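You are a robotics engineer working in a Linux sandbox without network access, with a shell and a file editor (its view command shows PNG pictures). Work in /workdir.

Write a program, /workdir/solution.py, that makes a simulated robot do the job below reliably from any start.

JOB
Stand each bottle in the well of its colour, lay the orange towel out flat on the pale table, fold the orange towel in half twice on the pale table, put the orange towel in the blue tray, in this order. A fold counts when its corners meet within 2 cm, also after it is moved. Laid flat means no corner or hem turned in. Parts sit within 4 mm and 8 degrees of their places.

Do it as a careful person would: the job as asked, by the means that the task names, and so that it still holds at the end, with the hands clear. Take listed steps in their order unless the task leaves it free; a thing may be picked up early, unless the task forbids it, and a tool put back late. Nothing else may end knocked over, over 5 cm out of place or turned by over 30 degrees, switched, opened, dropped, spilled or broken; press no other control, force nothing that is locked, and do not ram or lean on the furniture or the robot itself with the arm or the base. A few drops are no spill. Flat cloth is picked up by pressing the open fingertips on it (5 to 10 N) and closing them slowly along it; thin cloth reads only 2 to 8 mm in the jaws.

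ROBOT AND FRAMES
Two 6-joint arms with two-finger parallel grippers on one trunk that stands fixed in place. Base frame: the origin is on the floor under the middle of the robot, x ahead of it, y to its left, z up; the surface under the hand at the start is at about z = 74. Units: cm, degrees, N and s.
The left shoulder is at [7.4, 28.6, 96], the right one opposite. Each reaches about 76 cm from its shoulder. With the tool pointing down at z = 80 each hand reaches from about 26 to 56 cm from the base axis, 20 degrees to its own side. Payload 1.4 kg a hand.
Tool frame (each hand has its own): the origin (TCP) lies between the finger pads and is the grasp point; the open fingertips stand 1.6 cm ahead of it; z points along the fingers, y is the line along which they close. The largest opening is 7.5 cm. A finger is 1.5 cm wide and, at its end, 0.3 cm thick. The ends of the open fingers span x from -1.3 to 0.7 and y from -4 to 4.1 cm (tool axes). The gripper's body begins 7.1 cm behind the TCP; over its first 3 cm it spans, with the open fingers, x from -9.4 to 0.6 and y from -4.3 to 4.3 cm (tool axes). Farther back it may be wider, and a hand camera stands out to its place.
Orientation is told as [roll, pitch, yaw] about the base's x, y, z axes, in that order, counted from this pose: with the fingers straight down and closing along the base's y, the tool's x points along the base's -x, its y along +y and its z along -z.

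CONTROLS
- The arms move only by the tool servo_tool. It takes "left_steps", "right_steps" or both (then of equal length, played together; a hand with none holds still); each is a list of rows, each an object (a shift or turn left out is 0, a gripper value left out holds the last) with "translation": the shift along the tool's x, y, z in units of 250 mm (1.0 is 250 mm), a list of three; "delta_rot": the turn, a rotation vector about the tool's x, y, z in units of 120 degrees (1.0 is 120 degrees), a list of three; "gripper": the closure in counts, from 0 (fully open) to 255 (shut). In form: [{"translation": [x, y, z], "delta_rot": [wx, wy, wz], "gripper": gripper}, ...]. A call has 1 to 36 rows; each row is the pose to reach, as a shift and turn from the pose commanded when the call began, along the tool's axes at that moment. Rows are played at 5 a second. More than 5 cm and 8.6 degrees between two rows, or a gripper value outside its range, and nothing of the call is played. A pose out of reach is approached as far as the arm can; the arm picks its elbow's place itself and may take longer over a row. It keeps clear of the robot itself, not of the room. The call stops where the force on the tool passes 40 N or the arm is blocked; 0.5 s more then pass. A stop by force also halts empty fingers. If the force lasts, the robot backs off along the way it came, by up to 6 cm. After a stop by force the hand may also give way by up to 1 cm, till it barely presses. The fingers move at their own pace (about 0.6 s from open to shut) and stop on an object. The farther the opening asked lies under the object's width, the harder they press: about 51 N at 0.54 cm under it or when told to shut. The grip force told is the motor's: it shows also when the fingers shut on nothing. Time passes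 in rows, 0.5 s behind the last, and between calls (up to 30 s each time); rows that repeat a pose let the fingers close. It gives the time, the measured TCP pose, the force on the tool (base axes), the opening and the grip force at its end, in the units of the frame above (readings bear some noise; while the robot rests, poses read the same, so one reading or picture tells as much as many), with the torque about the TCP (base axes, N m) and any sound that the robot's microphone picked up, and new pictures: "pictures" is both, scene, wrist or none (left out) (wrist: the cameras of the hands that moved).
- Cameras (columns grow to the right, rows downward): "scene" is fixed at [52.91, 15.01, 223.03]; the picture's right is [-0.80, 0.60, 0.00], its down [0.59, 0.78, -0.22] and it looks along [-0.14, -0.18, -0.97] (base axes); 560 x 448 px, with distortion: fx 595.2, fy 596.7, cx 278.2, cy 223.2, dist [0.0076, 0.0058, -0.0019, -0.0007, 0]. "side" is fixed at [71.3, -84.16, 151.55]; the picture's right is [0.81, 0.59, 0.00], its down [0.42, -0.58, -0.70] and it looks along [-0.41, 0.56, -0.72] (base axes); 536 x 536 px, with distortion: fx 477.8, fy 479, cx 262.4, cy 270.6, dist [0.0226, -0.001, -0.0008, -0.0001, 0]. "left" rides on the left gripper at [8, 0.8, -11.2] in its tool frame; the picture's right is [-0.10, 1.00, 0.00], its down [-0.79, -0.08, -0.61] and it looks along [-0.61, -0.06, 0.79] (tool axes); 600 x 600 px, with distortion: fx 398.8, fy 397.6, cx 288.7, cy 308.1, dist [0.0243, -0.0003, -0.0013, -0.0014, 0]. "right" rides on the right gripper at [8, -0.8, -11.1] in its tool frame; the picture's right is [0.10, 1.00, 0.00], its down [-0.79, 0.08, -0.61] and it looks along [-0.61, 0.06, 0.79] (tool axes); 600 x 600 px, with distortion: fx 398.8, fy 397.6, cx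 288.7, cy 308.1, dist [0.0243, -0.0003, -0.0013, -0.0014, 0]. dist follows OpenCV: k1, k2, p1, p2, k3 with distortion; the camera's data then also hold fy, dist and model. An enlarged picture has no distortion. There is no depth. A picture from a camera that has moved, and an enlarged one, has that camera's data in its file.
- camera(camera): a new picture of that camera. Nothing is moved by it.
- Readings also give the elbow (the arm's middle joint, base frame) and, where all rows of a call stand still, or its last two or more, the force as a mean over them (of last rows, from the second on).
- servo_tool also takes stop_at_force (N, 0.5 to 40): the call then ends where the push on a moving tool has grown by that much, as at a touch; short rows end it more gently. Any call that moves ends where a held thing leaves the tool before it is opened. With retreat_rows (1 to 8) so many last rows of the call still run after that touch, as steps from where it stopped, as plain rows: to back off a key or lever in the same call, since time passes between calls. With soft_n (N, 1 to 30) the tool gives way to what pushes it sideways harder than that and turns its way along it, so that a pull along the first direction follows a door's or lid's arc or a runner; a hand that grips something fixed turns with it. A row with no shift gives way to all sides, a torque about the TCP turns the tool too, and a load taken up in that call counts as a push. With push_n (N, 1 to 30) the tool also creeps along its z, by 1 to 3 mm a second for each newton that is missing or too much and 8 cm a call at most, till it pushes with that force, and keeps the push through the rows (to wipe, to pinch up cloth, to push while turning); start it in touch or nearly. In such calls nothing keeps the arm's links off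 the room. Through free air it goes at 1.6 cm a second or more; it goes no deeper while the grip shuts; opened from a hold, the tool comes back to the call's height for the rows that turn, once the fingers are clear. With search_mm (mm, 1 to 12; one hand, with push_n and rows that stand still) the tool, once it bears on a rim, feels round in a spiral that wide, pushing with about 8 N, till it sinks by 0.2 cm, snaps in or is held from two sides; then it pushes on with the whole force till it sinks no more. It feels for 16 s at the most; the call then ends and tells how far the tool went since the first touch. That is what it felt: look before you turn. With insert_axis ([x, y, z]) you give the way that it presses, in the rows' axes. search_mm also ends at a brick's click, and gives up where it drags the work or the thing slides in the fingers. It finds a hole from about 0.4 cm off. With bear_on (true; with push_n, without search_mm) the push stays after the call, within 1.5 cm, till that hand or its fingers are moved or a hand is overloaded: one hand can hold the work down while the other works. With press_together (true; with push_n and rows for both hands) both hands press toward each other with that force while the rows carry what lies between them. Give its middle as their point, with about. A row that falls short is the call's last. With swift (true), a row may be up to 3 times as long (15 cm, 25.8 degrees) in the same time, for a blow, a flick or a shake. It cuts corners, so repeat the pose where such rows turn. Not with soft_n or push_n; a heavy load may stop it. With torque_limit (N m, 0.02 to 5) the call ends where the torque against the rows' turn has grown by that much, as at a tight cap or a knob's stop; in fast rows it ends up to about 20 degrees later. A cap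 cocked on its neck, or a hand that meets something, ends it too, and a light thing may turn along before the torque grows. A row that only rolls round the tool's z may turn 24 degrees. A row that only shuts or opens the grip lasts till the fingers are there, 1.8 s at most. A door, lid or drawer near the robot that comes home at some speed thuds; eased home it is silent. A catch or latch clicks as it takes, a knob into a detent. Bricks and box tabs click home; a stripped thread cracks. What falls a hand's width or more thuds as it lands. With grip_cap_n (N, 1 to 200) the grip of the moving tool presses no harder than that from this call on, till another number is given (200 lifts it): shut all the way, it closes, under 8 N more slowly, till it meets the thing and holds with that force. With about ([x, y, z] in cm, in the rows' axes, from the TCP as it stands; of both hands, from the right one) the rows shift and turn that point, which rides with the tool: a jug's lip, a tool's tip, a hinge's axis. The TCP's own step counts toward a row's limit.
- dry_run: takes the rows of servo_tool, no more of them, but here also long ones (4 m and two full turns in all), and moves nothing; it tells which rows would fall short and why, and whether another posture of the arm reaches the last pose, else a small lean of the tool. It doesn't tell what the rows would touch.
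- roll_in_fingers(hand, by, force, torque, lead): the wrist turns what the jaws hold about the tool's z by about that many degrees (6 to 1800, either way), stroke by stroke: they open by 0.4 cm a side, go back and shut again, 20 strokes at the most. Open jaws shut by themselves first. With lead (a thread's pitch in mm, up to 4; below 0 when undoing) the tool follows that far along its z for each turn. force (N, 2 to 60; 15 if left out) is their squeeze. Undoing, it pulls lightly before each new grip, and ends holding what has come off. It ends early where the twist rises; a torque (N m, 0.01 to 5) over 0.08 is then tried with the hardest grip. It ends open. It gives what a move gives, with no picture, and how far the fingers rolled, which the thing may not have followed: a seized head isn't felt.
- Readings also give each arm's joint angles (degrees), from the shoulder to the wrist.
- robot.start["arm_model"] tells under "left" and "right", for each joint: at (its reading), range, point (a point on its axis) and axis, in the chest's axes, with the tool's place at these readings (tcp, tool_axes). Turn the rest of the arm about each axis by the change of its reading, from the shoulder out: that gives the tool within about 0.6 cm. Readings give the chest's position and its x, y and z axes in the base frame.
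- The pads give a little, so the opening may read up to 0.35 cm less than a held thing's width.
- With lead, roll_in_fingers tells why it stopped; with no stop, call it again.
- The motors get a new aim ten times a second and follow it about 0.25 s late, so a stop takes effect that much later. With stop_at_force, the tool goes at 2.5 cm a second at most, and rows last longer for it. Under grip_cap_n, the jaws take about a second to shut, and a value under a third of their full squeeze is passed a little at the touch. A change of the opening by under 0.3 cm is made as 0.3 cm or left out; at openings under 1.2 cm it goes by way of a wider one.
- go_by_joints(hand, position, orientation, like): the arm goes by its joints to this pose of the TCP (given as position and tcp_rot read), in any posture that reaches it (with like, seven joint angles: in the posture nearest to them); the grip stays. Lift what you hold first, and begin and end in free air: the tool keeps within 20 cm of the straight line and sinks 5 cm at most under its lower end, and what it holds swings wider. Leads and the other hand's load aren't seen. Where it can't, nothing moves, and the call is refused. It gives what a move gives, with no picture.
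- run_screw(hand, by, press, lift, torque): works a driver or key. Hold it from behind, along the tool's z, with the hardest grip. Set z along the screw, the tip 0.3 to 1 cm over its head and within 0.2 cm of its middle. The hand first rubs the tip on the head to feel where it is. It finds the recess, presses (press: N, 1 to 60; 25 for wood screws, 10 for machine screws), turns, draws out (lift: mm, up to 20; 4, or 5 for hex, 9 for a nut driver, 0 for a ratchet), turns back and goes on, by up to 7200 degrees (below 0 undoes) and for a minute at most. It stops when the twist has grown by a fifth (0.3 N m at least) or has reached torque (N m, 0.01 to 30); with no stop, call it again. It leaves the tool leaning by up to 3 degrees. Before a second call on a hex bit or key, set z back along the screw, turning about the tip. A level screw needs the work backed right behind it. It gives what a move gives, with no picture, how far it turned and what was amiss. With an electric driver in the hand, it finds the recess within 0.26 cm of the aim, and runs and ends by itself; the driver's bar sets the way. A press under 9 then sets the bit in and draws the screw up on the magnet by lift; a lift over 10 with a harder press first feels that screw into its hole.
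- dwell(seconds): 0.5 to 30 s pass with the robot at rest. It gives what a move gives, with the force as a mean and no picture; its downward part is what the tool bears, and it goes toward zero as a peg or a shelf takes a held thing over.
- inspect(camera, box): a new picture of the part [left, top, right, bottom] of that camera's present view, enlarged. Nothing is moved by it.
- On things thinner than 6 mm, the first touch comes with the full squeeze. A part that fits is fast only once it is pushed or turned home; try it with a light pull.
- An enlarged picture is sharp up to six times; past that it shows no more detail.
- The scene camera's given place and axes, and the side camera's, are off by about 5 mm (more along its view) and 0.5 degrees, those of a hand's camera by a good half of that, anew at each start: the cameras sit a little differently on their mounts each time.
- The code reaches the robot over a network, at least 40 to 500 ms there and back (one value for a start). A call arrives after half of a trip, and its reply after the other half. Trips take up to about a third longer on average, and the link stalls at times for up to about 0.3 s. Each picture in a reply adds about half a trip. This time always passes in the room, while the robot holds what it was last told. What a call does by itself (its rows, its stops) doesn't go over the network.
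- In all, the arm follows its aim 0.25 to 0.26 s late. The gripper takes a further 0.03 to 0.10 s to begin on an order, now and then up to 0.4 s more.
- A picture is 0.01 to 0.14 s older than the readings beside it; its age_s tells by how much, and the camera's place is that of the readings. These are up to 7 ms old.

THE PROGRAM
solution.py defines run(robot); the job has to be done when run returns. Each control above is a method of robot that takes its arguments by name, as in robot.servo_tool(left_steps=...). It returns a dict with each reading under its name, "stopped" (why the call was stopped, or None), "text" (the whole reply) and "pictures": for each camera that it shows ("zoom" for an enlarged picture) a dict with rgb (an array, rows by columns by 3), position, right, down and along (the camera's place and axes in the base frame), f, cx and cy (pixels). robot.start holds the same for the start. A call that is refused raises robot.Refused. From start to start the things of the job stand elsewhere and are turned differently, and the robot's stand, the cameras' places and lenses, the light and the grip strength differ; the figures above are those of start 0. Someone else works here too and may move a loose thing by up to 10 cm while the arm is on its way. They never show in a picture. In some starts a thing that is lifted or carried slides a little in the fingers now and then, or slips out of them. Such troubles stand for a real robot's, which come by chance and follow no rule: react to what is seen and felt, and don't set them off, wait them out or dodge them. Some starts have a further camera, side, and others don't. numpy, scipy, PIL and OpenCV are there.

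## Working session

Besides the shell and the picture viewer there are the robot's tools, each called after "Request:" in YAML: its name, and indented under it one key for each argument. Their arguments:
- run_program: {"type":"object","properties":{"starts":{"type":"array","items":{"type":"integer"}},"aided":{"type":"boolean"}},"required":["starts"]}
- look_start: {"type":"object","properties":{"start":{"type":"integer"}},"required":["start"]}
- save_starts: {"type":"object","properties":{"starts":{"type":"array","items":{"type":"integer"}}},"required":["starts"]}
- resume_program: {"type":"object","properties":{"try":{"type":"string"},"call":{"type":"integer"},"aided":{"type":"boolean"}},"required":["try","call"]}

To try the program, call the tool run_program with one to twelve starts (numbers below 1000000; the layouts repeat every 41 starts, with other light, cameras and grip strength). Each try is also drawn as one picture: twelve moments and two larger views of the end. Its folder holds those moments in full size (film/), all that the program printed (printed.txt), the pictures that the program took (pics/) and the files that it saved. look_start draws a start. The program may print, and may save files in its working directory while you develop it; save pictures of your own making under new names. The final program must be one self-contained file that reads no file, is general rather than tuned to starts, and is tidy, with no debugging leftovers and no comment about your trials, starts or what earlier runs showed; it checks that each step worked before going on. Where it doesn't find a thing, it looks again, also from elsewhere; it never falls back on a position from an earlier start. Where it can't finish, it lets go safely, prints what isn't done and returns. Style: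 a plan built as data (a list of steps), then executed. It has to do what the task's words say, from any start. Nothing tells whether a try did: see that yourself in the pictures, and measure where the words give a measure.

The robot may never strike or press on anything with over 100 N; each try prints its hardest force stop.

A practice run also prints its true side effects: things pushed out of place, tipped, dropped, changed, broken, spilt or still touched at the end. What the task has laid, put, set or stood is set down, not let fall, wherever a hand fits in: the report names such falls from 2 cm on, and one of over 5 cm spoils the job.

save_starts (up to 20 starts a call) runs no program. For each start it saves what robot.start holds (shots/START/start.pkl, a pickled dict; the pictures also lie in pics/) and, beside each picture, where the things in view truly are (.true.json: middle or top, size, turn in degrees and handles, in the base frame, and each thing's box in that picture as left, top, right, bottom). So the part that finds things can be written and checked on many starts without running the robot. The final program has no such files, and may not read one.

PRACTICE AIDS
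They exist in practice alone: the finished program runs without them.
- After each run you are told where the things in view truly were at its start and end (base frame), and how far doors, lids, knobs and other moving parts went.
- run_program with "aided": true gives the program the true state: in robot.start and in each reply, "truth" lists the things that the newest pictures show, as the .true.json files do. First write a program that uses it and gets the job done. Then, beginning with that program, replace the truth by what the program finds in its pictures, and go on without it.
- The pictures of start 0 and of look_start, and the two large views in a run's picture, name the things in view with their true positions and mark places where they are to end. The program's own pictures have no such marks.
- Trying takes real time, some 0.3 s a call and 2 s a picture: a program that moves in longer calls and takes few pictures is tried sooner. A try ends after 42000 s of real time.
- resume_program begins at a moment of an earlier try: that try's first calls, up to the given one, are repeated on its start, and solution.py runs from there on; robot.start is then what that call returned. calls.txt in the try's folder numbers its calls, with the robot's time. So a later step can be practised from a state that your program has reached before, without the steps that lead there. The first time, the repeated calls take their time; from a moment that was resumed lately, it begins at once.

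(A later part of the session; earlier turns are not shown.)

```bash
cd /workdir && cat src/p9_job.py && cat src/dbg.py && ls dev dev/tails 2>/dev/null
```

```text
# ---------------------------------------------------------------- the job

# act makes one attempt and looks at its outcome, done judges that outcome, recover makes ready for
# another attempt after a mishap, and needs is the step whose outcome this one builds on.
Step = namedtuple("Step", "name act done recover attempts needs")


def recover_bottles(rig, room):
    if not holds_bottle(rig, room):
        room.held = None
        rig.set_jaws(HANDS, 3.9, grip_cap_n=200)
    survey_bench(rig, room)
    if room.held:
        park_bottle(rig, room)


def recover_towel(rig, room):
    """Lay down whatever cloth the hands still hold, and look at it afresh."""
    hands = holding(rig)
    if hands:
        lane, arms = plan_lane(room.obstacles())[1], rig.arms
        tips = np.array([arms[hand].tip for hand in hands])
        for hand in set(HANDS) - set(hands):
            rig.set_jaws([hand], 5.0)
            raise_hands(rig, room.obstacles(), [hand])
        drop = tips[:, 2].max() - TABLE_Z - 3.5
        with contextlib.suppress(Trouble):
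            if drop > 20 and len(hands) == 1:
                make_way(rig, opposite(hands[0]), room.obstacles())
            way = placed(lane, [30, 0, 0]) - tips.mean(0) if drop > 20 else 0
            carry(rig, [({hand: Pose(at_height(tip + way * along, tip[2] - drop * down), arms[hand].aim.R)
                          for hand, tip in zip(hands, tips)}, 40) for along, down in ((0.7, 0.3), (1, 1))],
                  room.obstacles(but=["tray"]), speed=12)
    rig.set_jaws(HANDS, 5.0)
    survey_towel(rig, room)


def build_plan():
    """The steps of the job, in their order."""
    ready = Step("calibrate the arms and the cameras", calibrate, lambda room: room.calibrated,
                 lambda rig, room: raise_hands(rig, []), 3, None)
    bench = Step("find the bottles' holder", survey_bench, lambda room: room.holder,
                 recover_bottles, 3, ready)
    bottles = Step("stand each bottle in its well", seat_next_bottle, all_seated,
                   recover_bottles, 30, bench)
    found = Step("find the towel and the tray", survey_towel, lambda room: room.towel and room.tray,
                 recover_towel, 3, bottles)
    roomy = Step("make room for the towel", make_room, lambda room: room.tray and spare_room(room) > 3.6,
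                 recover_towel, 2, found)
    flat = Step("lay the towel out flat", flatten_towel, lies_flat, recover_towel, 30, found)
    halved = Step("fold the towel in half", halve_towel, is_halved, recover_towel, 8, flat)
    eased = Step("ease the upper layer", ease_top_layer, is_eased, recover_towel, 10, halved)
    turned = Step("turn the halved towel", turn_towel, is_turned, recover_towel, 10, eased)
    quartered = Step("fold the towel in half again", quarter_towel, is_quartered, recover_towel, 8, turned)
    stowed = Step("put the towel in the tray", put_in_tray, is_stowed, recover_towel, 8, quartered)
    tidy = Step("put the tray back", lambda rig, room: push_tray(rig, room, -room.tray_shift),
                lambda room: abs(room.tray_shift) < 2, recover_towel, 3, None)
    return [ready, bench, bottles, found, roomy, flat, halved, eased, turned, quartered, stowed, tidy]


def carry_out(rig, room, step):
    """Attempt a step until it is done, making good the steps that it builds on if need be."""
    while not step.done(room):
        if room.tries[step.name] >= step.attempts or step.needs and not carry_out(rig, room, step.needs):
            return False
        room.tries[step.name] += 1
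        dbg("STEP", step.name, room.tries[step.name]); dbg_cap(60 if "flat" in step.name else 200)  #dbg
        for action in (step.act, step.recover, step.recover, step.recover):
            try:
                action(rig, room)
                break
            except Trouble as trouble:
                print(f"{step.name}: {trouble}")
                dbg("TROUBLE", trouble)  #dbg
    return True


def run(robot):
    rig, room, undone = Rig(robot), Room(), []
    for step in build_plan():
        if step.needs in undone or not carry_out(rig, room, step):
            undone.append(step)
    print("Not done: " + "; ".join(step.name for step in undone) if undone else "The job is done.")


# ---- development only
import pickle, traceback, sys, time
np.set_printoptions(precision=2, suppress=True, linewidth=220)
_LOG = open('log.txt', 'w', buffering=1)
_S = dict(n=0, t=0, truth={}, views=0, last=None)
def _f(x): return round(float(x), 2) if isinstance(x, (float, np.floating)) else x
def dbg(*a): print('[%d %.0fs]' % (_S['n'], _S['t']), *map(_f, a), file=_LOG)
def dbg_move(rig, hand, goal, reply, options):
    arm = rig.arms[hand]
    dbg('   mv', hand[0], 'tip', arm.tip, 'err', arm.read.p - goal.p, norm(turn_vector(goal.R.T @ arm.read.R)), 'F', arm.force, 'w', arm.opening, options or '', reply['stopped'] or '',
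        [l for l in reply['text'].split('\n') if not l.startswith(('left_', 'right_', 'chest', 'time', 'left joints', 'right joints', 'stopped in'))] or '')
def dbg_view(rig, view, name):
    _S['views'] += 1
    view.id = _S['n']
    with open('views.pkl', 'ab') as f:
        pickle.dump(dict(n=_S['n'], name=name, jpg=cv2.imencode('.jpg', view.rgb, [1, 97, cv2.IMWRITE_JPEG_SAMPLING_FACTOR, cv2.IMWRITE_JPEG_SAMPLING_FACTOR_444])[1], K=view.K, pose=tuple(view.pose), balance=view.balance, truth=dict(_S['truth']),
                         tools={h: tuple(a.pose) for h, a in rig.arms.items()}, openings={h: a.opening for h, a in rig.arms.items()}), f)
def dbg_img(name, rgb): cv2.imwrite('d%03d_%s.jpg' % (_S['n'], name), np.ascontiguousarray(rgb[..., ::-1]))
def truth(name): return _S['truth'].get(name)
def _take_truth(reply):
    for t in reply.get('truth') or []: _S['truth'][t['name']] = t
_call = Rig.call
def _logged(self, control, **k):
    _S['n'] += 1
    reply = _call(self, control, **k)
    _S['t'] = reply.get('time', _S['t']); _S['last'] = reply
    _take_truth(reply)
    return reply
Rig.call = _logged
def save_cal(rig):
    pickle.dump(dict(errors={h: a.errors for h, a in rig.arms.items()}, scene=tuple(rig.scene.pose), balance=rig.balance), open('cal.pkl', 'wb'))
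def dbg_bottle(view, mask, pose, room):
    im = view.rgb.copy(); im[morph(mask, cv2.MORPH_GRADIENT, 1) & mask] = (0, 255, 255)
    cv2.polylines(im, [cv2.convexHull(np.round(view.pixel(placed(pose, BOTTLE))).astype(np.int32))], True, (255, 0, 255), 1)
    for w in WELLS: cv2.polylines(im, [np.round(np.clip(view.pixel(placed(room.holder.pose, w + circle(2.125))), -9000, 9000)).astype(np.int32)], True, (0, 0, 0), 1)
    dbg_img('b', im)

def _true_towel():
    t = truth('orange towel')
    if not t: return ''
    c = np.array(t['own_corners'])
    return ('TRUE', c.ravel(), 'top', t['top_z'], 'open', t['lies_open'], 'gaps03,12,01,23', np.array([norm((c[a] - c[b])[:2]) for a, b in ((0, 3), (1, 2), (0, 1), (2, 3))]))
def dbg_towel(room):
    s = fit_sheet(room.towel)
    dbg('TOWEL area', area_within(room.towel.points), 'at', s.pose.p[:2], bearing(s.pose.R[:, 0]), 'sides', s.sides, 'ragged', s.ragged, 'flaws', [round(c.flaw, 1).item() for c in find_corners(room.towel)])
    dbg('     ', *_true_towel())
PICS = False
def dbg_side(rig, r=24):
    if not PICS or _S.get('side') is False: return
    try:
        if 'side' not in _S: _S['side'] = rig.call('camera', camera='side')['pictures']['side']
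        p = np.mean([rig.arms[h].tip for h in holding(rig) or HANDS], axis=0); p[2] = (p[2] + 74) / 2
        v = View.of(_S['side']); px = v.pixel(p + circle(r)); c = px.mean(0); s = max(np.ptp(px, axis=0).max() / 2, 45)
        c = np.clip(c, s, np.array(v.rgb.shape[1::-1]) - s)
        dbg_img('side', rig.call('inspect', camera='side', box=[int(c[0] - s), int(c[1] - s), int(c[0] + s), int(c[1] + s)])['pictures']['zoom']['rgb'])
        dbg('     ', *_true_towel())
    except Trouble: _S['side'] = False
def dbg_hold(rig, side=False):
    if not PICS: return
    for h in holding(rig): rig.hand_view(h)
    if side: dbg_side(rig, 18)
    else: dbg('     ', *_true_towel())
CAP = 900
class Capped(Exception): pass
def dbg_cap(more=0):
    if _S['t'] > CAP + more: raise Capped
_run, _calibrate = run, calibrate
def calibrate(rig, room): _calibrate(rig, room); save_cal(rig)
def run(robot):
    _take_truth(robot.start)
    try: _run(robot)
    except Capped: print('capped')
def dbg_lowest(view, mask, ray):
    im = view.rgb.copy(); im[morph(mask, cv2.MORPH_GRADIENT, 1) & mask] = (0, 255, 255)
    cv2.circle(im, tuple(int(v) for v in view.pixel(view.pose.p + 20 * ray)), 9, (255, 0, 255), 2)
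    dbg_img('low', im[::-1, ::-1])
dev:
a.py
b1.py
build.py
c1.py
c2.py
c3.py
cal.pkl
col.py
common.py
dry.py
dry2.py
dry3.py
dry4.py
dry5.py
ed.py
f1.py
f10.py
f2.py
f3.py
f4.py
f5.py
f7.py
f8.py
f9.py
fake.py
g.py
g2.py
g3.py
g4.py
h1.py
h2.py
h3.py
h4.py
h5.py
h6.py
k.sh
kin.py
l.sh
last.sh
lg.sh
m.py
mkres.py
mkvar.py
mv.py
s.py
s1.py
s2.py
sn.sh
sol.py
solution_063.py
v.py
w.sh
w1.py
w2.py
w3.py
x1.py
x2.py
x3.py
x4.py
x5.py
x6.py
x7.py
y1.py
z1.py
z2.py
z3.py
```

```bash
cd /workdir && sed -n 252,418p src/p8_towel.py
```

```text
        goal = find_lowest(rig, room, hand) + (1.9 + 0.7 * attempt) * UP
        start, *way = level_poses(rig, hand, goal, obstacles, [(9, 2.5), (-0.3, 2.5), (-0.3, 0)], 80, 180,
                                  lambda yaw: heading(yaw) @ (goal - top) / 4)
        approach(rig, {hand: start}, obstacles + [hanging_room(rig, opposite(hand))])
        rig.go(hand, *way, speed=14)
        if PICS: rig.hand_view(hand)  #dbg
        rig.set_jaws([hand], 0.0)
        for _ in range(3):
            rig.call("dwell", seconds=0.8)
            if rig.arms[hand].opening < 1:
                break
        if PICS: rig.hand_view(hand); dbg("caught", hand_span(rig), rig.arms[hand].opening, *_true_towel())  #dbg
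        if hand in holding(rig):
            return
        rig.go(hand, start, opening=FULL_OPENING)
    raise Trouble(f"the {hand} hand missed the hanging towel's end")


def tip_over(rig, room, lane, yaws, high):
    """Turn the towel that hangs from the high hand end over end, with the other hand at its foot."""
    length = 0.92 * hand_span(rig)
    span = max(0.54 * length, 19)
    top, drop = HANG_HEIGHT - 5, np.sqrt(max(length ** 2 - span ** 2, 0))
    first, last = (station(yaws, shifted(lane, HANDS[hand] * (6 - span / 2) * lane.R[:, 1]), 15,
                           paired(hand, top, top - drop), span, paired(hand, -140, -60), 60,
                           paired(hand, 70, 30)) for hand in (high, opposite(high)))
    level = station(yaws, lane, 13, top - drop / 2, max(length, span), -90, 60, 30)
    if PICS: carry(rig, [first, level], room.obstacles(), speed=18); dbg_side(rig, 32)  #dbg
    if PICS: return carry(rig, [last], room.obstacles(), speed=18)  #dbg
    carry(rig, [first, level, last], room.obstacles(), speed=18)


# Speed, rest and places (ahead, height) that lay a hanging towel away from the robot. Its free end
# has to touch down slowly and at a flat angle, or the hem gets tucked under.
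LAYING_AWAY = [(12, 4, [(1.5, 45.5)]), (6, 0, [(3, 44.5), (18, 37.5)]), (15, 0, [(26, 28), (33, 17), (37, 5)])]


def take_next_tip(rig, room, lane, hands, spot):
    """Let the first of these hands go, and pinch up the tip of the towel that lies near a spot."""
    let_go(rig, {hands[0]: lane.R[:, 0]}, room.obstacles())
    clear_view(rig, spot + circle(12), room.obstacles(), hands)
    room.towel = find_towel(rig.look_around(spot, 26), partial(behind_arms, rig))
    dbg_side(rig)  #dbg
    tips = [tip for tip in tips_near(room.towel, spot, 2.5) if norm(tip - spot) < 15]
    return take_tip(rig, room, lane, hands, tips[:2])


def trail_corner(rig, room, lane, hand):
    """Trail a caught corner out and pinch it from the table, so that the towel hangs open from it."""
    hang(rig, room, lane, hand, CAUGHT)
    carry(rig, [station({hand: CAUGHT}, lane, ahead, height, 12, -150, 60, lean) for ahead, height, lean
                in ((9, 42, 45), (8, 19, 40), (19, 12, 35), (30, 3, 25))], room.obstacles(), speed=17)
    spot = at_height(rig.arms[hand].tip, TABLE_Z) + 2 * lane.R[:, 0]
    return take_next_tip(rig, room, lane, [hand, opposite(hand)], spot)


def exchange_corner(rig, room, lane, yaws, hand):
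    """Lay a hand's end of the diagonal away, and take the corner beside the other end; gives its yaw."""
    pair = partial(paired, hand)
    for speed, rest, places in LAYING_AWAY:
        carry(rig, [station(yaws, lane, pair(ahead, 9), pair(height + 1, 9), 24, pair(-130, -50), 60, pair(45, 0))
                    for ahead, height in places], room.obstacles(), speed=speed, rest=rest)
    return take_next_tip(rig, room, lane, [hand], placed(lane, [8, 12 * HANDS[hand], 0]))[1]


def stretch(rig, room, lane, yaws):
    """Lift the towel and draw it taut between the hands; gives the span for that."""
    over, slack = partial(station, yaws, lane, 12), max(0.85 * hand_span(rig), 17)
    carry(rig, [over(24, slack, -SPLAY, 60), over(42, slack, -10, 60)], room.obstacles())
    carry(rig, [over(42, 52, -35, 60)], room.obstacles(), stop_at_force=7)
    dbg("span", slack, hand_span(rig) - 0.7)  #dbg
    dbg_side(rig, 32)  #dbg
    return hand_span(rig) - 0.7


def take_short_edge(rig, room, lane, unfolding):
    """Go from corner to corner of the crumpled towel, up to a short edge; gives the yaws and span.

    The hand that came second leads the next time, since its side of the towel hangs out best.
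    """
    spot = placed(lane, [5, 12 * HANDS[room.lead], 0])
    tips = tips_near(room.towel, spot, 9) + list(room.towel.points[::30])
    # With both fingertips on the cloth, a pinch takes the top layer alone and so undoes folds.
    high, yaw = take_tip(rig, room, lane, [room.lead, opposite(room.lead)], tips, 7.2 if unfolding else 4.3)
    mishaps = 0
    for _ in range(7):
        low = room.lead = opposite(high)
        dbg_cap()  #dbg
        yaws = {high: yaw, low: CAUGHT}
        try:
            hang(rig, room, lane, high, yaw)
            catch_lowest(rig, room, low)
            diagonal = hand_span(rig) > 43.5
            tip_over(rig, room, lane, yaws, high)
            if not diagonal:
                high, yaw = low, CAUGHT
                high, yaw = trail_corner(rig, room, lane, low)
                continue
            yaws[low] = exchange_corner(rig, room, lane, yaws, low)
            span = stretch(rig, room, lane, yaws)
            if 20.5 < span < 31.5:
                return yaws, span
        except Trouble:
            dbg("MISHAP", sys.exc_info()[1])  #dbg
            mishaps += 1
            if mishaps > 2 or high not in holding(rig):
                raise
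    raise Trouble("no short edge of the towel came to hand")


def shake_out(rig, room, lane, yaws, span):
    """Lay the hanging towel away from the robot, so that its free end lies open."""
    for speed, rest, places in LAYING_AWAY:
        carry(rig, [station(yaws, lane, *place, span, 0, 60) for place in places], room.obstacles(),
              speed=speed, rest=rest)
    let_go(rig, dict.fromkeys(yaws, -lane.R[:, 0]), room.obstacles())


def hand_span(rig):
    return norm(rig.arms["left"].tip - rig.arms["right"].tip)


def lift_edge(rig, room, lane, corners):
    """Lift the towel by the corners of its near edge; gives the hands' yaws, and their span when taut."""
    line, pinches, then = edge_between(*corners), {}, {}
    for (hand, side), corner in zip(HANDS.items(), corners):
        anchor = corner + line.R @ [3.5, -2.7 * side, LAYER]
        pinches[hand] = Pinch(anchor, bearing(line.R[:, 0]) - side * SPLAY, 5.8, 1.5)
        end = Pose(placed(lane, local(line, anchor) + 3 * UP), lane.R)
        then[hand] = joined(end, inverted(Pose(anchor, line.R)))
    poses, pinned = take_corners(rig, room, corners, pinches, then, 6)
    yaws = {hand: yaw_to_cloth(pinches[hand], poses[hand]) for hand in HANDS}
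    span = TOWEL_WIDTH + 0.8 - (corners[0] - pinned["left"] + pinned["right"] - corners[1]) @ line.R[:, 1]
    carry(rig, [station(yaws, line, 4, 9, span, -SPLAY, 30), station(yaws, line, 8, 28, span, -SPLAY / 2, 45)],
          room.obstacles(), speed=16)
    return yaws, span


def draw_out(rig, room, lane, yaws, span):
    """Set the hanging towel's free end down far away, and draw the rest back to the robot."""
    over, obstacles = partial(station, yaws, lane), room.obstacles()
    reach = next(ahead for ahead in np.arange(52, 0, -0.5) if all(
        norm((placed(lane, [ahead, side * span / 2, 0]) - shoulder(hand))[:2]) < HIGH_REACH
        for hand, side in HANDS.items()))
    carry(rig, [over(26, 47, span, 0, 60), over(reach, 45.5, span, 0, 60)], obstacles, speed=16, rest=4)
    carry(rig, [over(reach - back, height, span, 0, 60) for back, height in ((0, 43.3), (3, 41.3), (7, 38.5))],
          obstacles, speed=6)
    carry(rig, [over(reach - 19, 27, span, -10, 45), over(max(reach - 30, 11), 16, span, -20, 30),
                over(6.5, 7, span, -SPLAY, 20), over(0.5, 1.6, span, -SPLAY, 15)],
          obstacles + [PLATE_BERTH._replace(rounding=3.8)], speed=11)
    dbg_hold(rig)  #dbg
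    let_go(rig, {hand: -lane.R @ heading(-side * SPLAY) for hand, side in HANDS.items()},
           obstacles, (0.7, 1.8))


def flatten_towel(rig, room):
    """Hanging free opens one end of the towel, so it is laid out one way and then the other."""
    lane, edge = plan_lane(room.obstacles())[1], room.laid != "folded" and open_edge(room.towel)
    room.tries["edge"] += 1
    if edge and room.tries["edge"] == 2:
        slide_towel(rig, room, edge_between(*edge), [0], [6],
                    [((5, aside), (5, -aside)) for aside in (11, 9)])
        survey_towel(rig, room)
        return
    if edge and room.tries["edge"] < 5:
        yaws, span = lift_edge(rig, room, lane, edge)
        lay_out = draw_out if room.laid is shake_out else shake_out
```

```bash
cd /workdir && cat src/p7_cloth.py src/p6_towel_see.py; cat src/te.py; diff src_bak068/p8_towel.py src/p8_towel.py | head -150
```

```text
# ---------------------------------------------------------------- handling cloth

EMPTY_JAWS = 0.03
SPLAY = 36.0
TILTS = combinations(*[range(-105, 106, 15)] * 3).T
TILTS = TILTS[norm(TILTS) <= 106]
PLATE_BERTH = OWN_BODY[0]._replace(rounding=1.5)

# One finger pins the cloth at the anchor. The other starts outside it, lower by the tilt, and
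# sweeps along the bearing inward. Without drift, both sweep toward each other.
Pinch = namedtuple("Pinch", "anchor inward opening tilt drift", defaults=[1])


def best_pair(poses, costs):
    """The least cost for one or both hands, and the pose or row of poses that each takes for it."""
    if len(poses) == 1:
        (hand, total), = costs.items()
        return total.min(), {hand: chosen(poses[hand], total.argmin())}
    few = {hand: np.argsort(costs[hand])[:90] for hand in HANDS}
    (left, radii), (right, _) = (arm_balls(hand, chosen(poses[hand], few[hand]), HAND_ROOM)
                                 for hand in HANDS)
    gap = norm(left[:, None, ..., :7, None, :] - right[..., None, :7, :]) - radii[:7, None] - radii[:7]
    total = (costs["left"][few["left"], None] + costs["right"][few["right"]]
             + tightness(gap.reshape(*gap.shape[:2], -1).min(-1)))
    picks = np.unravel_index(total.argmin(), total.shape)
    return total.min(), {hand: chosen(poses[hand], few[hand][k]) for hand, k in zip(HANDS, picks)}


def to_inner_finger(pinch, R):
    return R[..., 1] * np.sign(R[..., 1] @ heading(pinch.inward))[..., None]


def closed_to(pinch, pose, width):
    """The pose at which jaws that have closed to this width keep to the anchor and to the table."""
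    drift = pinch.drift * (pinch.opening - width) / 2
    return shifted(pose, drift * to_inner_finger(pinch, pose.R) * [1, 1, -1])


def plan_pinches(rig, pinches, obstacles, freedom, then=None, yaws=(90, -90), leans=range(-36, 43, 6),
                 play=20):
    """The cost and the hands' poses for their pinches.

    freedom tells how far the jaws may turn. then gives each hand a motion that is to follow, and
    play how far they may turn during that.
    """
    off, flip, lean = combinations(freedom * np.arange(-2, 3) / 1.5, yaws, leans)
    poses, costs, obstacles = {}, {}, obstacles + [PLATE_BERTH]
    for hand, pinch in pinches.items():
        R = (attitude(pinch.inward + flip + off, 0, -np.sign(flip) * pinch.tilt)
             @ turn_by(np.outer(lean, [0, -1, 0])))
        tips = pinch.anchor - pinch.opening / 2 * to_inner_finger(pinch, R)
        # A leaning finger stands on one corner of its end.
        tips += 0.5 * R[..., 0] * np.clip(3 * R[:, 2:, 0], -1, 1)
        poses[hand] = low = tip_pose(tips, R)
        other = rig.arms[opposite(hand)].aim if len(pinches) == 1 else None
        costs[hand] = (off / freedom) ** 2 + (lean / 25) ** 2 + sum(
            awkwardness(rig, hand, shifted(low, z * UP), obstacles, pinch.opening, other) / 2
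            for z in (0, 7, TRAVEL_Z - pinch.anchor[2]))
        if then:
            later = awkwardness(rig, hand, joined(then[hand], low), obstacles)
            change = np.hypot(np.subtract.outer(off + flip, off + flip), np.subtract.outer(lean, lean))
            costs[hand] += np.minimum((later + (change / play) ** 2).min(1), 30)
    return best_pair(poses, costs)


def hover(rig, poses, obstacles, opening):
    """Bring open hands a little over their poses, from above."""
    approach(rig, {hand: aloft(pose) for hand, pose in poses.items()}, obstacles, opening=opening)
    rig.travel({hand: [shifted(pose, z * UP) for z in (7, 5)] for hand, pose in poses.items()})


def gather(rig, pinches, poses):
    """Press open fingertips on the cloth, and close them along it."""
    opening = pinches[next(iter(poses))].opening
    widths = np.r_[[opening] * 4, np.arange(opening, 1.2, -0.5), 0]
    # Rows in which a hand stands still would each wait for the fingers.
    ways = {hand: [shifted(closed_to(pinches[hand], pose, width), 0.12 * (1 - k % 2) * pose.R[:, 0])
                   for k, width in enumerate(widths)] for hand, pose in poses.items()}
    down = unit(sum(-UP @ pose.R for pose in poses.values()))
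    pressing = {"push_n": 6, "insert_axis": down.tolist()}
    stopped = rig.move(ways, opening=widths, **pressing)
    if stopped and all(rig.arms[hand].opening > opening - 1 for hand in poses):
        stopped = rig.move(ways, opening=widths, loaded=True)
    if stopped:
        rig.set_jaws(poses, 0.0, **pressing)


def pinch_cloth(rig, pinches, poses, together=False, lift=3.5):
    """Pinch cloth up from above; gives the point of it that each hand pinned."""
    rig.travel({hand: [shifted(pose, z * UP) for z in (2.5, 1, 0)] for hand, pose in poses.items()},
               loaded=True)
    for group in [poses] if together else [{hand: pose} for hand, pose in poses.items()]:
        gather(rig, pinches, group)
    pinned = {hand: rig.arms[hand].tip for hand in poses}
    rig.travel({hand: [Pose(rig.arms[hand].pose.p + lift * UP, pose.R)]
                for hand, pose in poses.items()}, speed=8)
    check_hold(rig, poses)
    return pinned


def holding(rig):
    return [hand for hand, arm in rig.arms.items() if EMPTY_JAWS < arm.opening < 3]


def check_hold(rig, hands):
    for hand in hands:
        if hand not in holding(rig):
            raise Trouble(f"the {hand} hand holds no cloth")


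def pursue(rig, ways, **options):
    """Lead hands through their waypoints, going on where a pose between two of them falls short."""
    hand = next(iter(ways))
    for _ in range(4):
        path = stacked([rig.arms[hand].aim] + ways[hand]).p
        stopped = rig.move(ways, **options)
        if stopped != OUT_OF_REACH:
            break
        away = norm(path - rig.arms[hand].pose.p)
        passed = np.argmin(away[:-1] + away[1:] - norm(np.diff(path, axis=0)))
        ways = {name: way[passed:] for name, way in ways.items()}
    return stopped


def carry(rig, stations, obstacles, pitching=0.5, **options):
    """Lead held cloth through stations.

    A station is ({hand: the fingertip's place with the tool's axes}, how far these may turn).
    pitching is what a turn about the line between the hands costs, as against other turns.
    """
    poses = {hand: arm.aim for hand, arm in rig.arms.items()}
    ways, obstacles = {hand: [] for hand in stations[0][0]}, obstacles + [PLATE_BERTH]
    for tips, freedom in stations:
        between = unit(tips["left"].p - tips["right"].p) if len(tips) > 1 else np.zeros(3)
        tilts = TILTS @ turn("z", -bearing(between))
        turned = (norm(tilts) ** 2 + (pitching - 1) * (tilts @ between) ** 2) / freedom ** 2
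        choices, costs = {}, {}
        for hand, tip in tips.items():
            choices[hand] = tip_pose(tip.p, turn_by(tilts) @ tip.R)
            motion = norm(inverse(hand, choices[hand]) - inverse(hand, poses[hand]))
            other = None if len(tips) > 1 else poses[opposite(hand)]
            costs[hand] = (turned + (motion / 120) ** 2
                           + awkwardness(rig, hand, choices[hand], obstacles, other=other))
        cost, best = best_pair(choices, costs)
        dbg("  carry", [(h[0], tips[h].p, turn_vector(best[h].R @ tips[h].R.T).round()) for h in tips], cost)  #dbg
        if np.isinf(cost):
            raise Trouble("the cloth cannot be carried there")
        poses.update(best)
        for hand in tips:
            ways[hand].append(best[hand])
    stopped = pursue(rig, ways, loaded=len(ways) > 1, **options)
    if stopped and (stopped == OUT_OF_REACH or "stop_at_force" not in options):
        raise Trouble(stopped)
    check_hold(rig, ways)


def station(yaws, line, ahead, height, span, splay, freedom, lean=0.0):
    """Hands over a line on the table; splay turns their jaws toward the corners' diagonals.

    ahead, height, splay and lean are for both hands alike, or pairs for the left and the right one.
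    """
    rows = np.transpose(np.broadcast_arrays(ahead, [span / 2, -span / 2], height, splay, lean))
    return {hand: Pose(placed(line, row[:3]),
                       line.R @ turn("y", -row[4]) @ attitude(yaws[hand] + HANDS[hand] * row[3]))
            for hand, row in zip(HANDS, rows) if hand in yaws}, freedom


def paired(hand, own, other):
    """A hand's own value and the other hand's, as a pair for the left and the right one."""
    return (own, other) if hand == "left" else (other, own)


def yaw_to_cloth(pinch, pose):
    return 90 * np.sign(wrapped(yaw_of(pose.R) - pinch.inward))


def let_go(rig, outward, obstacles, dabs=()):
    """Open the jaws with the inner fingers at rest, and leave each the way that its hem points.

    On their way these fingers dab the hem down, at the given distances.
    """
    aims, widths = {hand: rig.arms[hand].aim for hand in outward}, np.arange(1.5, 5.6)

    def leg(hand, width, along, rise):
        aim = aims[hand]
        drift = aim.R[:, 1] * np.sign(aim.R[:, 1] @ outward[hand])
        pose = shifted(aim, drift * (width - 0.5) / 2 + along * outward[hand] + rise * UP)
        lowest = placed(pose, FINGERTIP)[2] - abs(drift[2]) * width / 2
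        return shifted(pose, max(TABLE_Z + 0.9 - lowest, 0) * UP)

    def room_along(hand, way):
        return min(clearance(hand, stacked(way), obstacles + [PLATE_BERTH], widths[-1]).min(), 0.3)

    rig.move({hand: [leg(hand, w, 0, 0) for w in widths] for hand in aims}, opening=widths, loaded=True)
    # A hem that is to be dabbed at its very end is first left free to spring open.
    path = [(0, 2.2), (dabs[0] - 1, 1)] if dabs and dabs[0] > 1 else []
    path += [(at + 0.2 * k, rise) for at in dabs for k, rise in enumerate((0.2, -1.1, -1.1, 0.3))]
    path += [(dabs[-1] + 1, 2), (dabs[-1] + 1.2, 4)] if dabs else [(0.6, 0.3), (1, 2), (1.5, 4)]
    rig.move({hand: max(([leg(hand, widths[-1], share * along, rise) for along, rise in path]
                         for share in (1, 0.5, 0)), key=partial(room_along, hand)) for hand in aims},
             speed=8, loaded=True)
    raise_hands(rig, obstacles, outward)


# ---------------------------------------------------------------- seeing the towel

TOWEL_LENGTH, TOWEL_WIDTH, LAYER = 44.8, 29.8, 0.6
# Points of the outline, anticlockwise and a quarter of a cm apart, and which of them are truly
# the towel's edge rather than that of the picture or of an arm.
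Outline = namedtuple("Outline", "points sure")
# inward halves the corner; flaw is near 0 where it is square and sharp, with straight sides.
Corner = namedtuple("Corner", "point inward angle flaw")
# Corners and sides run anticlockwise from the near left; ragged is the outline's distance from them.
Sheet = namedtuple("Sheet", "pose corners sides ragged")


def find_towel(view, hidden, height=LAYER):
    """The towel's outline in a view; hidden tells which points of the table cannot be seen."""
    orange = coloured(view, "orange")
    parts = patches(morph(mask_from_above(view, orange, TABLE), cv2.MORPH_OPEN, 3), 900)
    if not parts:
        raise Trouble("the orange towel is not in sight")
    extent = TABLE.point(np.argwhere(parts[0]))
    grid = Grid(extent.min(0) - 5, extent.max(0) + 5, 0.08)
    mask = morph(mask_from_above(view, orange, grid, TABLE_Z + 0.7 * height), cv2.MORPH_OPEN, 2)
    contours = cv2.findContours(mask.astype(np.uint8), cv2.RETR_EXTERNAL, cv2.CHAIN_APPROX_NONE)[0]
    points = smoothed(grid.point(max(contours, key=cv2.contourArea)[:, 0, ::-1]), 2)
    along = np.r_[0, np.cumsum(norm(np.diff(points, axis=0)))]
    points = np.stack([np.interp(np.arange(0, along[-1], 0.25), along, v) for v in points.T], -1)
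    beside = points + 0.7 * unit(np.cross(np.roll(points, -2, 0) - np.roll(points, 2, 0), UP))
    on_wood = minimum_filter1d(sample(wooden(view), view.pixel(beside)), 7, mode="wrap") > 0.9
    return Outline(points, view.shows(points, 4) & (on_wood | ~hidden(points)))


def smoothed(loop, sigma):
    return gaussian_filter1d(loop, sigma, axis=0, mode="wrap")


def area_within(points):
    return np.cross(points, np.roll(points, -1, 0))[:, 2].sum() / 2


def find_corners(outline):
    """All places where the outline juts out."""
    loop = smoothed(outline.points, 1.2)
    near, middle, far = (np.array([np.roll(loop, -k, 0), np.roll(loop, k, 0)]) for k in (4, 10, 16))
    sides = unit(far - near)
    angle = (bearing(sides[1]) - bearing(sides[0])) % 360
    bent = norm(np.cross(middle - near, sides)).sum(0)
    blunt = norm(np.cross(outline.points - near, sides)).sum(0)
    flaw = ((angle - 88) / 15) ** 2 + (bent / 0.2) ** 2 + (np.maximum(blunt - 0.25, 0) / 0.3) ** 2
    jut = (bearing(middle[1] - loop) - bearing(middle[0] - loop)) % 360
    peaks = ((jut == minimum_filter1d(jut, 21, mode="wrap")) & (jut < 155)
             & minimum_filter1d(outline.sure, 17, mode="wrap"))
    inward = unit(np.cross(UP, middle[0] - middle[1]))
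    return [Corner(outline.points[k], inward[k], angle[k], flaw[k]) for k in np.flatnonzero(peaks)]


def sight_lowest(view):
    """The line of sight to the lowest point of the hanging towel, if that is in view."""
    mask = morph(coloured(view, "orange"), cv2.MORPH_OPEN, 3)
    for part in patches(mask, 1500):
        rays = unit(view.ray(np.argwhere(part)[:, ::-1]))
        if rays[:, 2].max() > 0.4:
            dbg_lowest(view, mask, unit(rays[rays[:, 2] < rays[:, 2].min() + 0.015].mean(0)))  #dbg
            return view.pose.p, unit(rays[rays[:, 2] < rays[:, 2].min() + 0.015].mean(0))
    return None


def crossing(sights, guess):
    """The point nearest to lines of sight, and by how much they miss it; guess settles what they leave open."""
    def misses(point):
        return np.array([np.cross(point - eye, ray) for eye, ray in sights])

    point = least_squares(lambda point: np.append(misses(point), 0.06 * (point - guess)[:2]), guess).x
    return point, norm(misses(point)).max()


def edge_between(left, right):
    """A frame in the middle of an edge, with its y toward the left end."""
    return frame(at_height((left + right) / 2, TABLE_Z), bearing(left - right) - 90)


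def fit_sheet(outline):
    """The four-sided figure that is nearest to an outline."""
    facing = (cv2.minAreaRect(outline.points[:, :2].astype(np.float32))[2] + 45) % 90 - 45
    corners = outline.points[(outline.points @ heading(facing + 135 + 90 * np.arange(4)).T).argmax(0)]
    sides = np.roll(corners, -1, 0) - corners
    inside = np.cross(unit(sides), outline.points[:, None] - corners)[..., 2].min(1)
    facing = bearing(sides[1] - sides[3] + np.cross(UP, sides[0] - sides[2]))
    return Sheet(frame(corners.mean(0), facing), corners, norm(sides), abs(inside).max())


def find_far_edge(outline, near, width):
    """The frame of the edge that stays on the table while the one at near is lifted."""
    points = outline.points[outline.sure]
    points = points[local(near, points)[:, 0] > 12]
    if len(points) < 40:
        raise Trouble("the towel's far edge is not in sight")
    guess = Pose(placed(near, [np.percentile(local(near, points)[:, 0], 85), 0, 0]), near.R)
    points = points[local(guess, points)[:, 0] > -9]
    spread = np.array([5, 2, 0, 0, 0, 8])

    def misses(values):
        seen = local(moved(guess, values * spread), points)
        return np.r_[np.maximum(seen[:, 0], abs(seen[:, 1]) - width / 2) / 0.3, values]

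    return moved(guess, spread * least_squares(misses, np.zeros(6), loss="soft_l1").x)


_halve, _ease = halve_towel, ease_top_layer
def _corners(): return np.array(truth('orange towel')['own_corners'])
def half_state(room):
    c, R = _corners(), fit_sheet(room.towel).pose.R
    (aL, bL), (aR, bR) = (((c[t] - c[b]) @ R)[:2] * [1, -1] for t, b in _S['pairs'])
    dbg('HALF aL %.1f aR %.1f bL %.1f bR %.1f' % (aL, aR, bL, bR), 'z', c[np.ravel(_S['pairs']), 2] - 74)
    return bR
def halve_towel(rig, room):
    c = _corners(); o = np.argsort(c[:, 0]); near, far = (k[np.argsort(-c[k, 1])] for k in (o[:2], o[2:]))
    _S['pairs'] = list(zip(far, near)); dbg('PAIRS', *np.ravel(_S['pairs']))
    _halve(rig, room); half_state(room)
def ease_top_layer(rig, room):
    _ease(rig, room)
    room.eased = half_state(room) > 0.9 or room.tries['ease'] >= 3
_flatten = flatten_towel
def flatten_towel(rig, room):
    if room.tries['fold the towel in half again']: raise Capped
    _flatten(rig, room)
443c443
< TUNE = dict(ease=1, stretch=0.3, bite=2.0, high=12, aside=-0.5)
---
> TUNE = dict(ease=[(60, 1.5, 0)], stretch=0.6, bite=2.0, high=12, aside=0)
483c483
<     """Slide the halved towel round, so that its hems lie to the right."""
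---
>     """Slide the halved towel round, so that its hems lie to the left."""
486,487c486,487
<     slide_towel(rig, room, frame(sheet.pose.p, facing), (-92, -80), (18.5, 15.5),
<                 [((-7.5, aside), (7.5, -aside)) for aside in (10.5, 7.5)])
---
>     slide_towel(rig, room, frame(sheet.pose.p, facing), (92, 80), (18.5, 15.5),
>                 [((7.5, aside), (-7.5, -aside)) for aside in (10.5, 7.5)])
530c530
<     over, span, room.laid = partial(station, yaws), hand_span(rig) + 0.4, "folded"
---
>     over, span, room.laid, room.eased = partial(station, yaws), hand_span(rig) + 0.4, "folded", False
544c544
<     for hand, corner, inset, pitch in zip(HANDS, corners, (-2.8, 2.5), (20, 0)):
---
>     for hand, corner, inset, pitch in zip(HANDS, corners, (-2.5, 2.8), (20, 0)):
556,564c556,572
< def ease_top_layer(rig, room, corners):
<     hand, obstacles, kind = "right", room.obstacles(), TUNE["ease"]
<     far = edge_between(*corners[[3, 2]])
<     if kind == 1:
<         pinch, pull = Pinch(corners[2] + far.R @ [-4.6, 4.6, 2 * LAYER], bearing(far.R[:, 0]) + 135, 4.2, 0), 1.6
<     else:
<         pinch, pull = Pinch(corners[1:3].mean(0) + far.R @ [2.1, 2.0, 2 * LAYER], bearing(far.R[:, 0]), 4.2, 0), 0
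<     cost, poses = plan_pinches(rig, {hand: pinch}, obstacles, 3)
<     dbg("ease", cost, yaw_of(poses[hand].R), poses[hand].R[:, 2])  #dbg
---
> def ease_top_layer(rig, room):
>     """Draw the halved towel's upper layer a little to the right, by the corner of its hem.
> 
>     A pinch takes in more of the upper layer, and tipping the hand over turns that into a pull.
>     """
>     hand, obstacles, corners = "right", room.obstacles(), fit_sheet(room.towel).corners
>     edge = edge_between(*corners[1:3])
>     most, height, drag = TUNE["ease"][(room.tries["ease"]) % len(TUNE["ease"])]; room.tries["ease"] += 1
>     pinch = Pinch(corners[2] + edge.R @ [4.6, 3.0, 2 * LAYER], bearing(edge.R[:, 0]), 6.7, 6.5)
>     ground = Pose(at_height(pinch.anchor, TABLE_Z), edge.R)
> 
>     def tipped(R, pitch, back, rise):
>         return tip_pose(placed(ground, [-back, 0, rise]), edge.R @ turn("y", -pitch) @ edge.R.T @ R)
> 
>     start = Pose(placed(ground, [-pinch.opening / 2, 0, LAYER]), edge.R)
>     end = Pose(placed(ground, [-drag, 0, height]), edge.R @ turn("y", -most + 15))
>     cost, poses = plan_pinches(rig, {hand: pinch}, obstacles, 3, {hand: joined(end, inverted(start))}, play=1)
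566a575,578
>     R = poses[hand].R
>     pitch = next((pitch for pitch in range(most - 6, 20, -3) if all(np.isfinite(awkwardness(
>         rig, hand, stacked([tipped(R, pitch, back, height) for back in (0, drag)]), obstacles, 1.0)))), 20)
>     dbg("ease", cost, yaw_of(R), R[:, 2], "pitch", pitch, height, drag)  #dbg
568,584c580,588
<     confirm_towel(rig, room, hand, pinch.anchor + 0.8 * UP)
<     descend(rig, hand, shifted(poses[hand], UP), 0.15)
<     pinch_cloth(rig, {hand: pinch}, {hand: shifted(rig.arms[hand].aim, -UP)}, lift=1.2)
<     dbg("eased", rig.arms[hand].opening, rig.arms[hand].tip); dbg_hold(rig, True)  #dbg
<     aim = rig.arms[hand].aim
<     if pull:
<         rig.go(hand, shifted(aim, pull * far.R[:, 0]), speed=3)
<         dbg("pulled", rig.arms[hand].tip); dbg_hold(rig)  #dbg
<     if kind == 3:
<         rig.go(hand, shifted(aim, -1.5 * UP), speed=5, loaded=True)
<         widths = np.arange(1.2, 2.9, 0.4)
<         rig.move({hand: [shifted(aim, -1.5 * UP - (w - 0.5) / 2 * far.R[:, 0]) for w in widths]}, opening=widths, loaded=True)
<         rig.go(hand, shifted(rig.arms[hand].aim, 3 * UP), speed=8)
<         if PICS: rig.hand_view(hand)  #dbg
<     else:
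<         let_go(rig, {hand: -heading(pinch.inward)}, obstacles)
<     towel = room.towel
---
>     confirm_towel(rig, room, hand, corners[2] + 2 * UP)
>     ground = Pose(at_height(pinch_cloth(rig, {hand: pinch}, poses, lift=0.5)[hand], TABLE_Z), edge.R)
>     dbg("eased", rig.arms[hand].opening, local(edge, rig.arms[hand].tip) - local(edge, corners[2])); dbg_hold(rig)  #dbg
>     rig.go(hand, *(tipped(R, share * pitch, 0, height) for share in (0.3, 0.6, 1)), speed=8)
>     if drag:
>         rig.go(hand, tipped(R, pitch, drag, height), speed=4)
>     dbg("tipped", rig.arms[hand].tip); dbg_hold(rig, True)  #dbg
>     rig.go(hand, *(tipped(R, share * pitch, drag, max(share * height, 1.8)) for share in (0.6, 0.3, 0)), speed=8)
>     let_go(rig, {hand: -edge.R[:, 0]}, obstacles)
586,587c590
<     if kind > 1:
<         room.towel = towel
---
>     room.eased = True
595d597
<     ease_top_layer(rig, room, fit_sheet(room.towel).corners)
611,612c613,614
<         placed(far, (pinned[hand] - corner) @ near.R * [-1, 1, 0] + [-short, side * width / 2 - 0.35, 0])
<         for (hand, side), corner, short in zip(HANDS.items(), sheet.corners, (0.3, 0.6))))
---
>         placed(far, (pinned[hand] - corner) @ near.R * [-1, 1, 0] + [-short, side * width / 2, 0])
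>         for (hand, side), corner, short in zip(HANDS.items(), sheet.corners, (0.5, 0.3))))
633a636,639
> 
> 
> def is_eased(room):
>     return is_turned(room) or is_halved(room) and room.eased
```

```bash
cd /workdir && cp -r src src_bak070 && cat dev/ed.py && cat src/all.py src/tv.py && cat dev/w.sh && sed -n 1,80p dev/w1.py && sed -n 418,436p src/p8_towel.py && grep -n "class Room" -A32 src/p4_see.py
```

```text
import re
def sub(f,a,b):
    p='/workdir/src/'+f+'.py';s=open(p).read();assert s.count(a)==1,(f,a,s.count(a));open(p,'w').write(s.replace(a,b))
def fn(f,name,new):
    p='/workdir/src/'+f+'.py';s=open(p).read();m=re.search(r'^def %s\(.*?\n\n\n'%name,s,re.S|re.M);assert m,name
    open(p,'w').write(s[:m.start()]+(new.strip('\n')+'\n\n\n' if new else '')+s[m.end():])
CAP=800
PICS=True;CAP=300
def all_seated(room): return True
#!/bin/bash
export OMP_NUM_THREADS=1 OPENBLAS_NUM_THREADS=1; cd /workdir
(python3 dev/w1.py $(seq 0 14) > /tmp/a.txt 2>&1 & python3 dev/w1.py $(seq 15 29) > /tmp/b.txt 2>&1; wait); cat /tmp/a.txt /tmp/b.txt | awk '/!!/{n++; if(n<=2)print; next}{if(n||$0!~/\[\]/)print;n=0}' | cut -c1-200
# offline: towel motions with ideal perception
import sys,time,os; sys.path.insert(0,'/workdir/dev');os.chdir('/tmp')
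from b1 import *
from v import views
def sheet(pose,l,w):
    r=placed(pose,rectangle(l,w));P=np.vstack([np.linspace(a,b,int(norm(a-b)*4),endpoint=False) for a,b in zip(r,np.roll(r,-1,0))]);return Outline(P,np.ones(len(P),bool))
v=[v for v in views('006_start7') if v.n==26][0];heap=find_towel(v,lambda P:P[:,0]<0)
S={}
sol.VERBOSE=os.environ.get("V")
sol.survey_towel=lambda rig,room,h=0:(raise_hands(rig,room.obstacles()),clear_view(rig,WORK_AREA.points(),room.obstacles()))
sol.confirm_towel=lambda *a:0;sol.survey_tray=lambda *a:0
sol.find_far_edge=lambda o,near,w:Pose(placed(near,[44 if w==TOWEL_WIDTH else 39 if near.R[0,0]<0 else 30,0,0]),near.R)
sol.find_free_edge=lambda o,near,w:Pose(placed(near,[2,0,0]),near.R);sol.find_crease=lambda *a:np.zeros(2);sol.find_towel=lambda *a:room.towel
_carry=sol.carry
def carry2(rig,st,ob,*a,**k):
    if 'stop_at_force' in k:
        t,f=st[0];m=(t['left'].p+t['right'].p)/2;sp=next(S['spans']);st=[({h:Pose(m+unit(p.p-m)*sp/2,p.R) for h,p in t.items()},f)]
    _carry(rig,st,ob,*a,**k)
sol.carry=carry2
_sl=sol.slide_towel
def sl(rig,room,now,t,p,h):
    _sl(rig,room,now,t,p,h);room.towel=sheet(Pose(placed(lane,[16.3,0,0]),lane.R),44.8,29.3) if 1 else sheet(Pose(placed(lane,[15,0,0]),lane.R@turn('z',-72)),14.8,22.2)
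sol.slide_towel=sl
_catch=sol.catch_lowest
def catch2(*a): _catch(*a);S['L'].pop(0)
sol.catch_lowest=catch2
Rig.hand_view=lambda r,h:r.arms[h].camera_pose(r.arms[h].read,r.arms[h].errors)
sol.sight_lowest=lambda cam:(cam.p,unit(max((a.tip for a in rig.arms.values()),key=lambda p:p[2])-S['L'][0]*UP+(3+s%4)*heading(s*77)-cam.p))
_ex=sol.exchange_corner
def ex(rig,room,lane,yaws,hand): S['side']=HANDS[hand];r=_ex(rig,room,lane,yaws,hand);S['side']=0;return r
sol.exchange_corner=ex
_tr=sol.trail_corner
def tr(rig,room,lane,hand): S['trail']=HANDS[hand];r=_tr(rig,room,lane,hand);S['trail']=0;return r
sol.trail_corner=tr
_dbg=sol.dbg
def dbg2(*a):
    _dbg(*a)
    if a[0]=='MISHAP': out.append(str(a[1]))
    if a[0]=='ease': out.append((round(a[1]),a[5]))
sol.dbg=dbg2
Rig.look=lambda s,p:None
sol.PICS=False;sol._true_towel=lambda:''
for s in map(int,sys.argv[1:]) if sys.argv[1:] else range(30):
    room=true_room(s);room.bottles={c:room.over_well(c,-WELL_DEPTH) for c in COLOURS};F=Fake(s);rig=Rig(F)
    room.tray=frame(room.tray.p,(bearing(room.tray.R[:,0])+90)%180-90);out=[];t0=time.time()
    def do(n,f):
        if os.environ.get('ONLY') and n not in os.environ['ONLY'].split(','): return
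        try: sol.survey_towel(rig,room);f()
        except Trouble as e: out.append((n,str(e)))
    by=0 if spare_room(room)>3.6 else next((by for by in (3, 4.5, 6, 7.5, 9) if spare_room(room, by) > 4.3), 10)
    if by: do('push',lambda:push_tray(rig,room,by));room.tray=shifted(room.tray,-by*room.tray.R[:,1])
    gap,lane=plan_lane(room.obstacles())
    room.towel=heap._replace(points=heap.points-heap.points.mean(0)+at_height(common.truth(s)['orange towel']['centre'],74))
    def diamond(p,f): return sheet(frame(placed(lane,p)+7*heading(bearing(lane.R[:,0])+f),bearing(lane.R[:,0])+f+45),10,10)
    sol.find_towel=lambda *a:diamond([31+s%3,6*S['trail'],0],140+s%5*20) if S.get('trail') else diamond([6+s%3*3,S['side']*(14-s%4*2),0],-45*S['side']) if S.get('side') else room.towel
    seq=iter([diamond([6+s%3*3,-14+s%4*2,0],45)]);S['spans']=iter([25]);S['L']=[50] if s%2 else [28+s%5*4,50,51]
    do('short',lambda:flatten_towel(rig,room))
    seq=iter([diamond([8,-12,0],45)]*2);S['spans']=iter([42,25]);S['L']=[30+s%5*3,44,50,49,50] if s%2 else [52,49]
    room.towel=sheet(frame(placed(lane,[36,-8,0]),30),20,20);room.laid=shake_out;do('far',lambda:flatten_towel(rig,room))
    room.laid=None;seq=iter([])
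    room.towel=sheet(Pose(placed(lane,[24,0,0]),lane.R),32,29.3)
    do('shake1',lambda:flatten_towel(rig,room))
    room.laid=shake_out;do('draw',lambda:flatten_towel(rig,room))
    room.towel=sheet(Pose(placed(lane,[20.2,0,0]),lane.R),44.8,29.8);do('fold1',lambda:halve_towel(rig,room))
    room.towel=sheet(Pose(placed(lane,[19,0,0]),lane.R),22.2,29.8);do('ease',lambda:ease_top_layer(rig,room));do('turn',lambda:turn_towel(rig,room))
    R=lane.R@turn('z',5)
    room.towel=sheet(Pose(placed(lane,[18.5,-0.5,0]),R),29.8,22.2);F.hold=0.8;do("fold2",lambda:quarter_towel(rig,room))
    room.towel=sheet(Pose(placed(lane,[25.7,0,0]),R),14.8,22.2);F.hold=1;room.packet_facing=0;do('put',lambda:put_in_tray(rig,room))
    if by: do('back',lambda:push_tray(rig,room,-by))
    print(s,by,'gap %.1f'%gap,lane.p[:2],bearing(lane.R[:,0]).round(),out,'%.0fs sim %.0fs cpu'%(F.t,time.time()-t0),flush=True)
        lay_out = draw_out if room.laid is shake_out else shake_out
    else:
        unfolding, room.laid = room.laid == "folded", None
        yaws, span = take_short_edge(rig, room, lane, unfolding)
        lay_out = shake_out
    room.laid, room.tries["edge"] = lay_out, 0
    lay_out(rig, room, lane, yaws, span)
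    dbg("LAID", lay_out.__name__)  #dbg
    survey_towel(rig, room)


def lies_flat(room):
    sharp = [corner for corner in find_corners(room.towel) if corner.flaw < 8]
    return len(sharp) == 4 and has_size(room, WHOLE_WIDTH, WHOLE_LENGTH, 1.2)


# ---------------------------------------------------------------- folding and putting away

WHOLE_LENGTH, WHOLE_WIDTH = (43.5, 46.2), (27.8, 31.6)
252:class Room:
253-    """Where the rigid things were last seen."""
254-
255-    def __init__(self):
256-        self.wall = self.board = self.tray = self.holder = self.held = self.towel = None
257-        self.tray_shift, self.misses, self.laid, self.packet_facing = 0.0, 0, None, 0.0
258-        self.bottles, self.tries, self.calibrated, self.lead = {}, Counter(), False, "right"
259-        self.cloth, self.eased = np.zeros((0, 3)), False
260-
261-    def off_towel(self, points):
262-        return np.min(norm(points[:, None] - self.cloth), axis=1, initial=99)
263-
264-    def ground(self, point):
265-        on_board = np.all(abs(local(self.board, point))[..., :2] < BOARD_SIZE[:2] / 2 + 0.7, -1)
266-        return np.where(on_board, BOARD_Z, TABLE_Z)
267-
268-    def over_well(self, colour, height, facing=0):
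269-        pose, wells = self.holder
270-        return Pose(placed(pose, wells[colour] + height * UP), pose.R @ turn("z", facing))
271-
272-    def seated(self, colour):
273-        bottle = self.bottles.get(colour)
274-        return bool(bottle and norm(bottle.p - self.over_well(colour, -WELL_DEPTH).p) < 0.7)
275-
276-    def obstacles(self, but=()):
277-        boxes = {colour: Box(Pose(placed(bottle, 4 * UP), bottle.R), 2.8 * UP, BOTTLE_RADIUS)
278-                 for colour, bottle in self.bottles.items()}
279-        if self.wall:
280-            boxes["wall"] = slab(shifted(self.wall, [0, 5, -10]), np.array([200, 10, 200]))
281-        if self.holder:
282-            boxes["holder"] = slab(shifted(self.holder.pose, -HOLDER_SIZE[2] * UP), HOLDER_SIZE)
283-        if self.board:
284-            boxes["board"] = slab(self.board, BOARD_SIZE)
```

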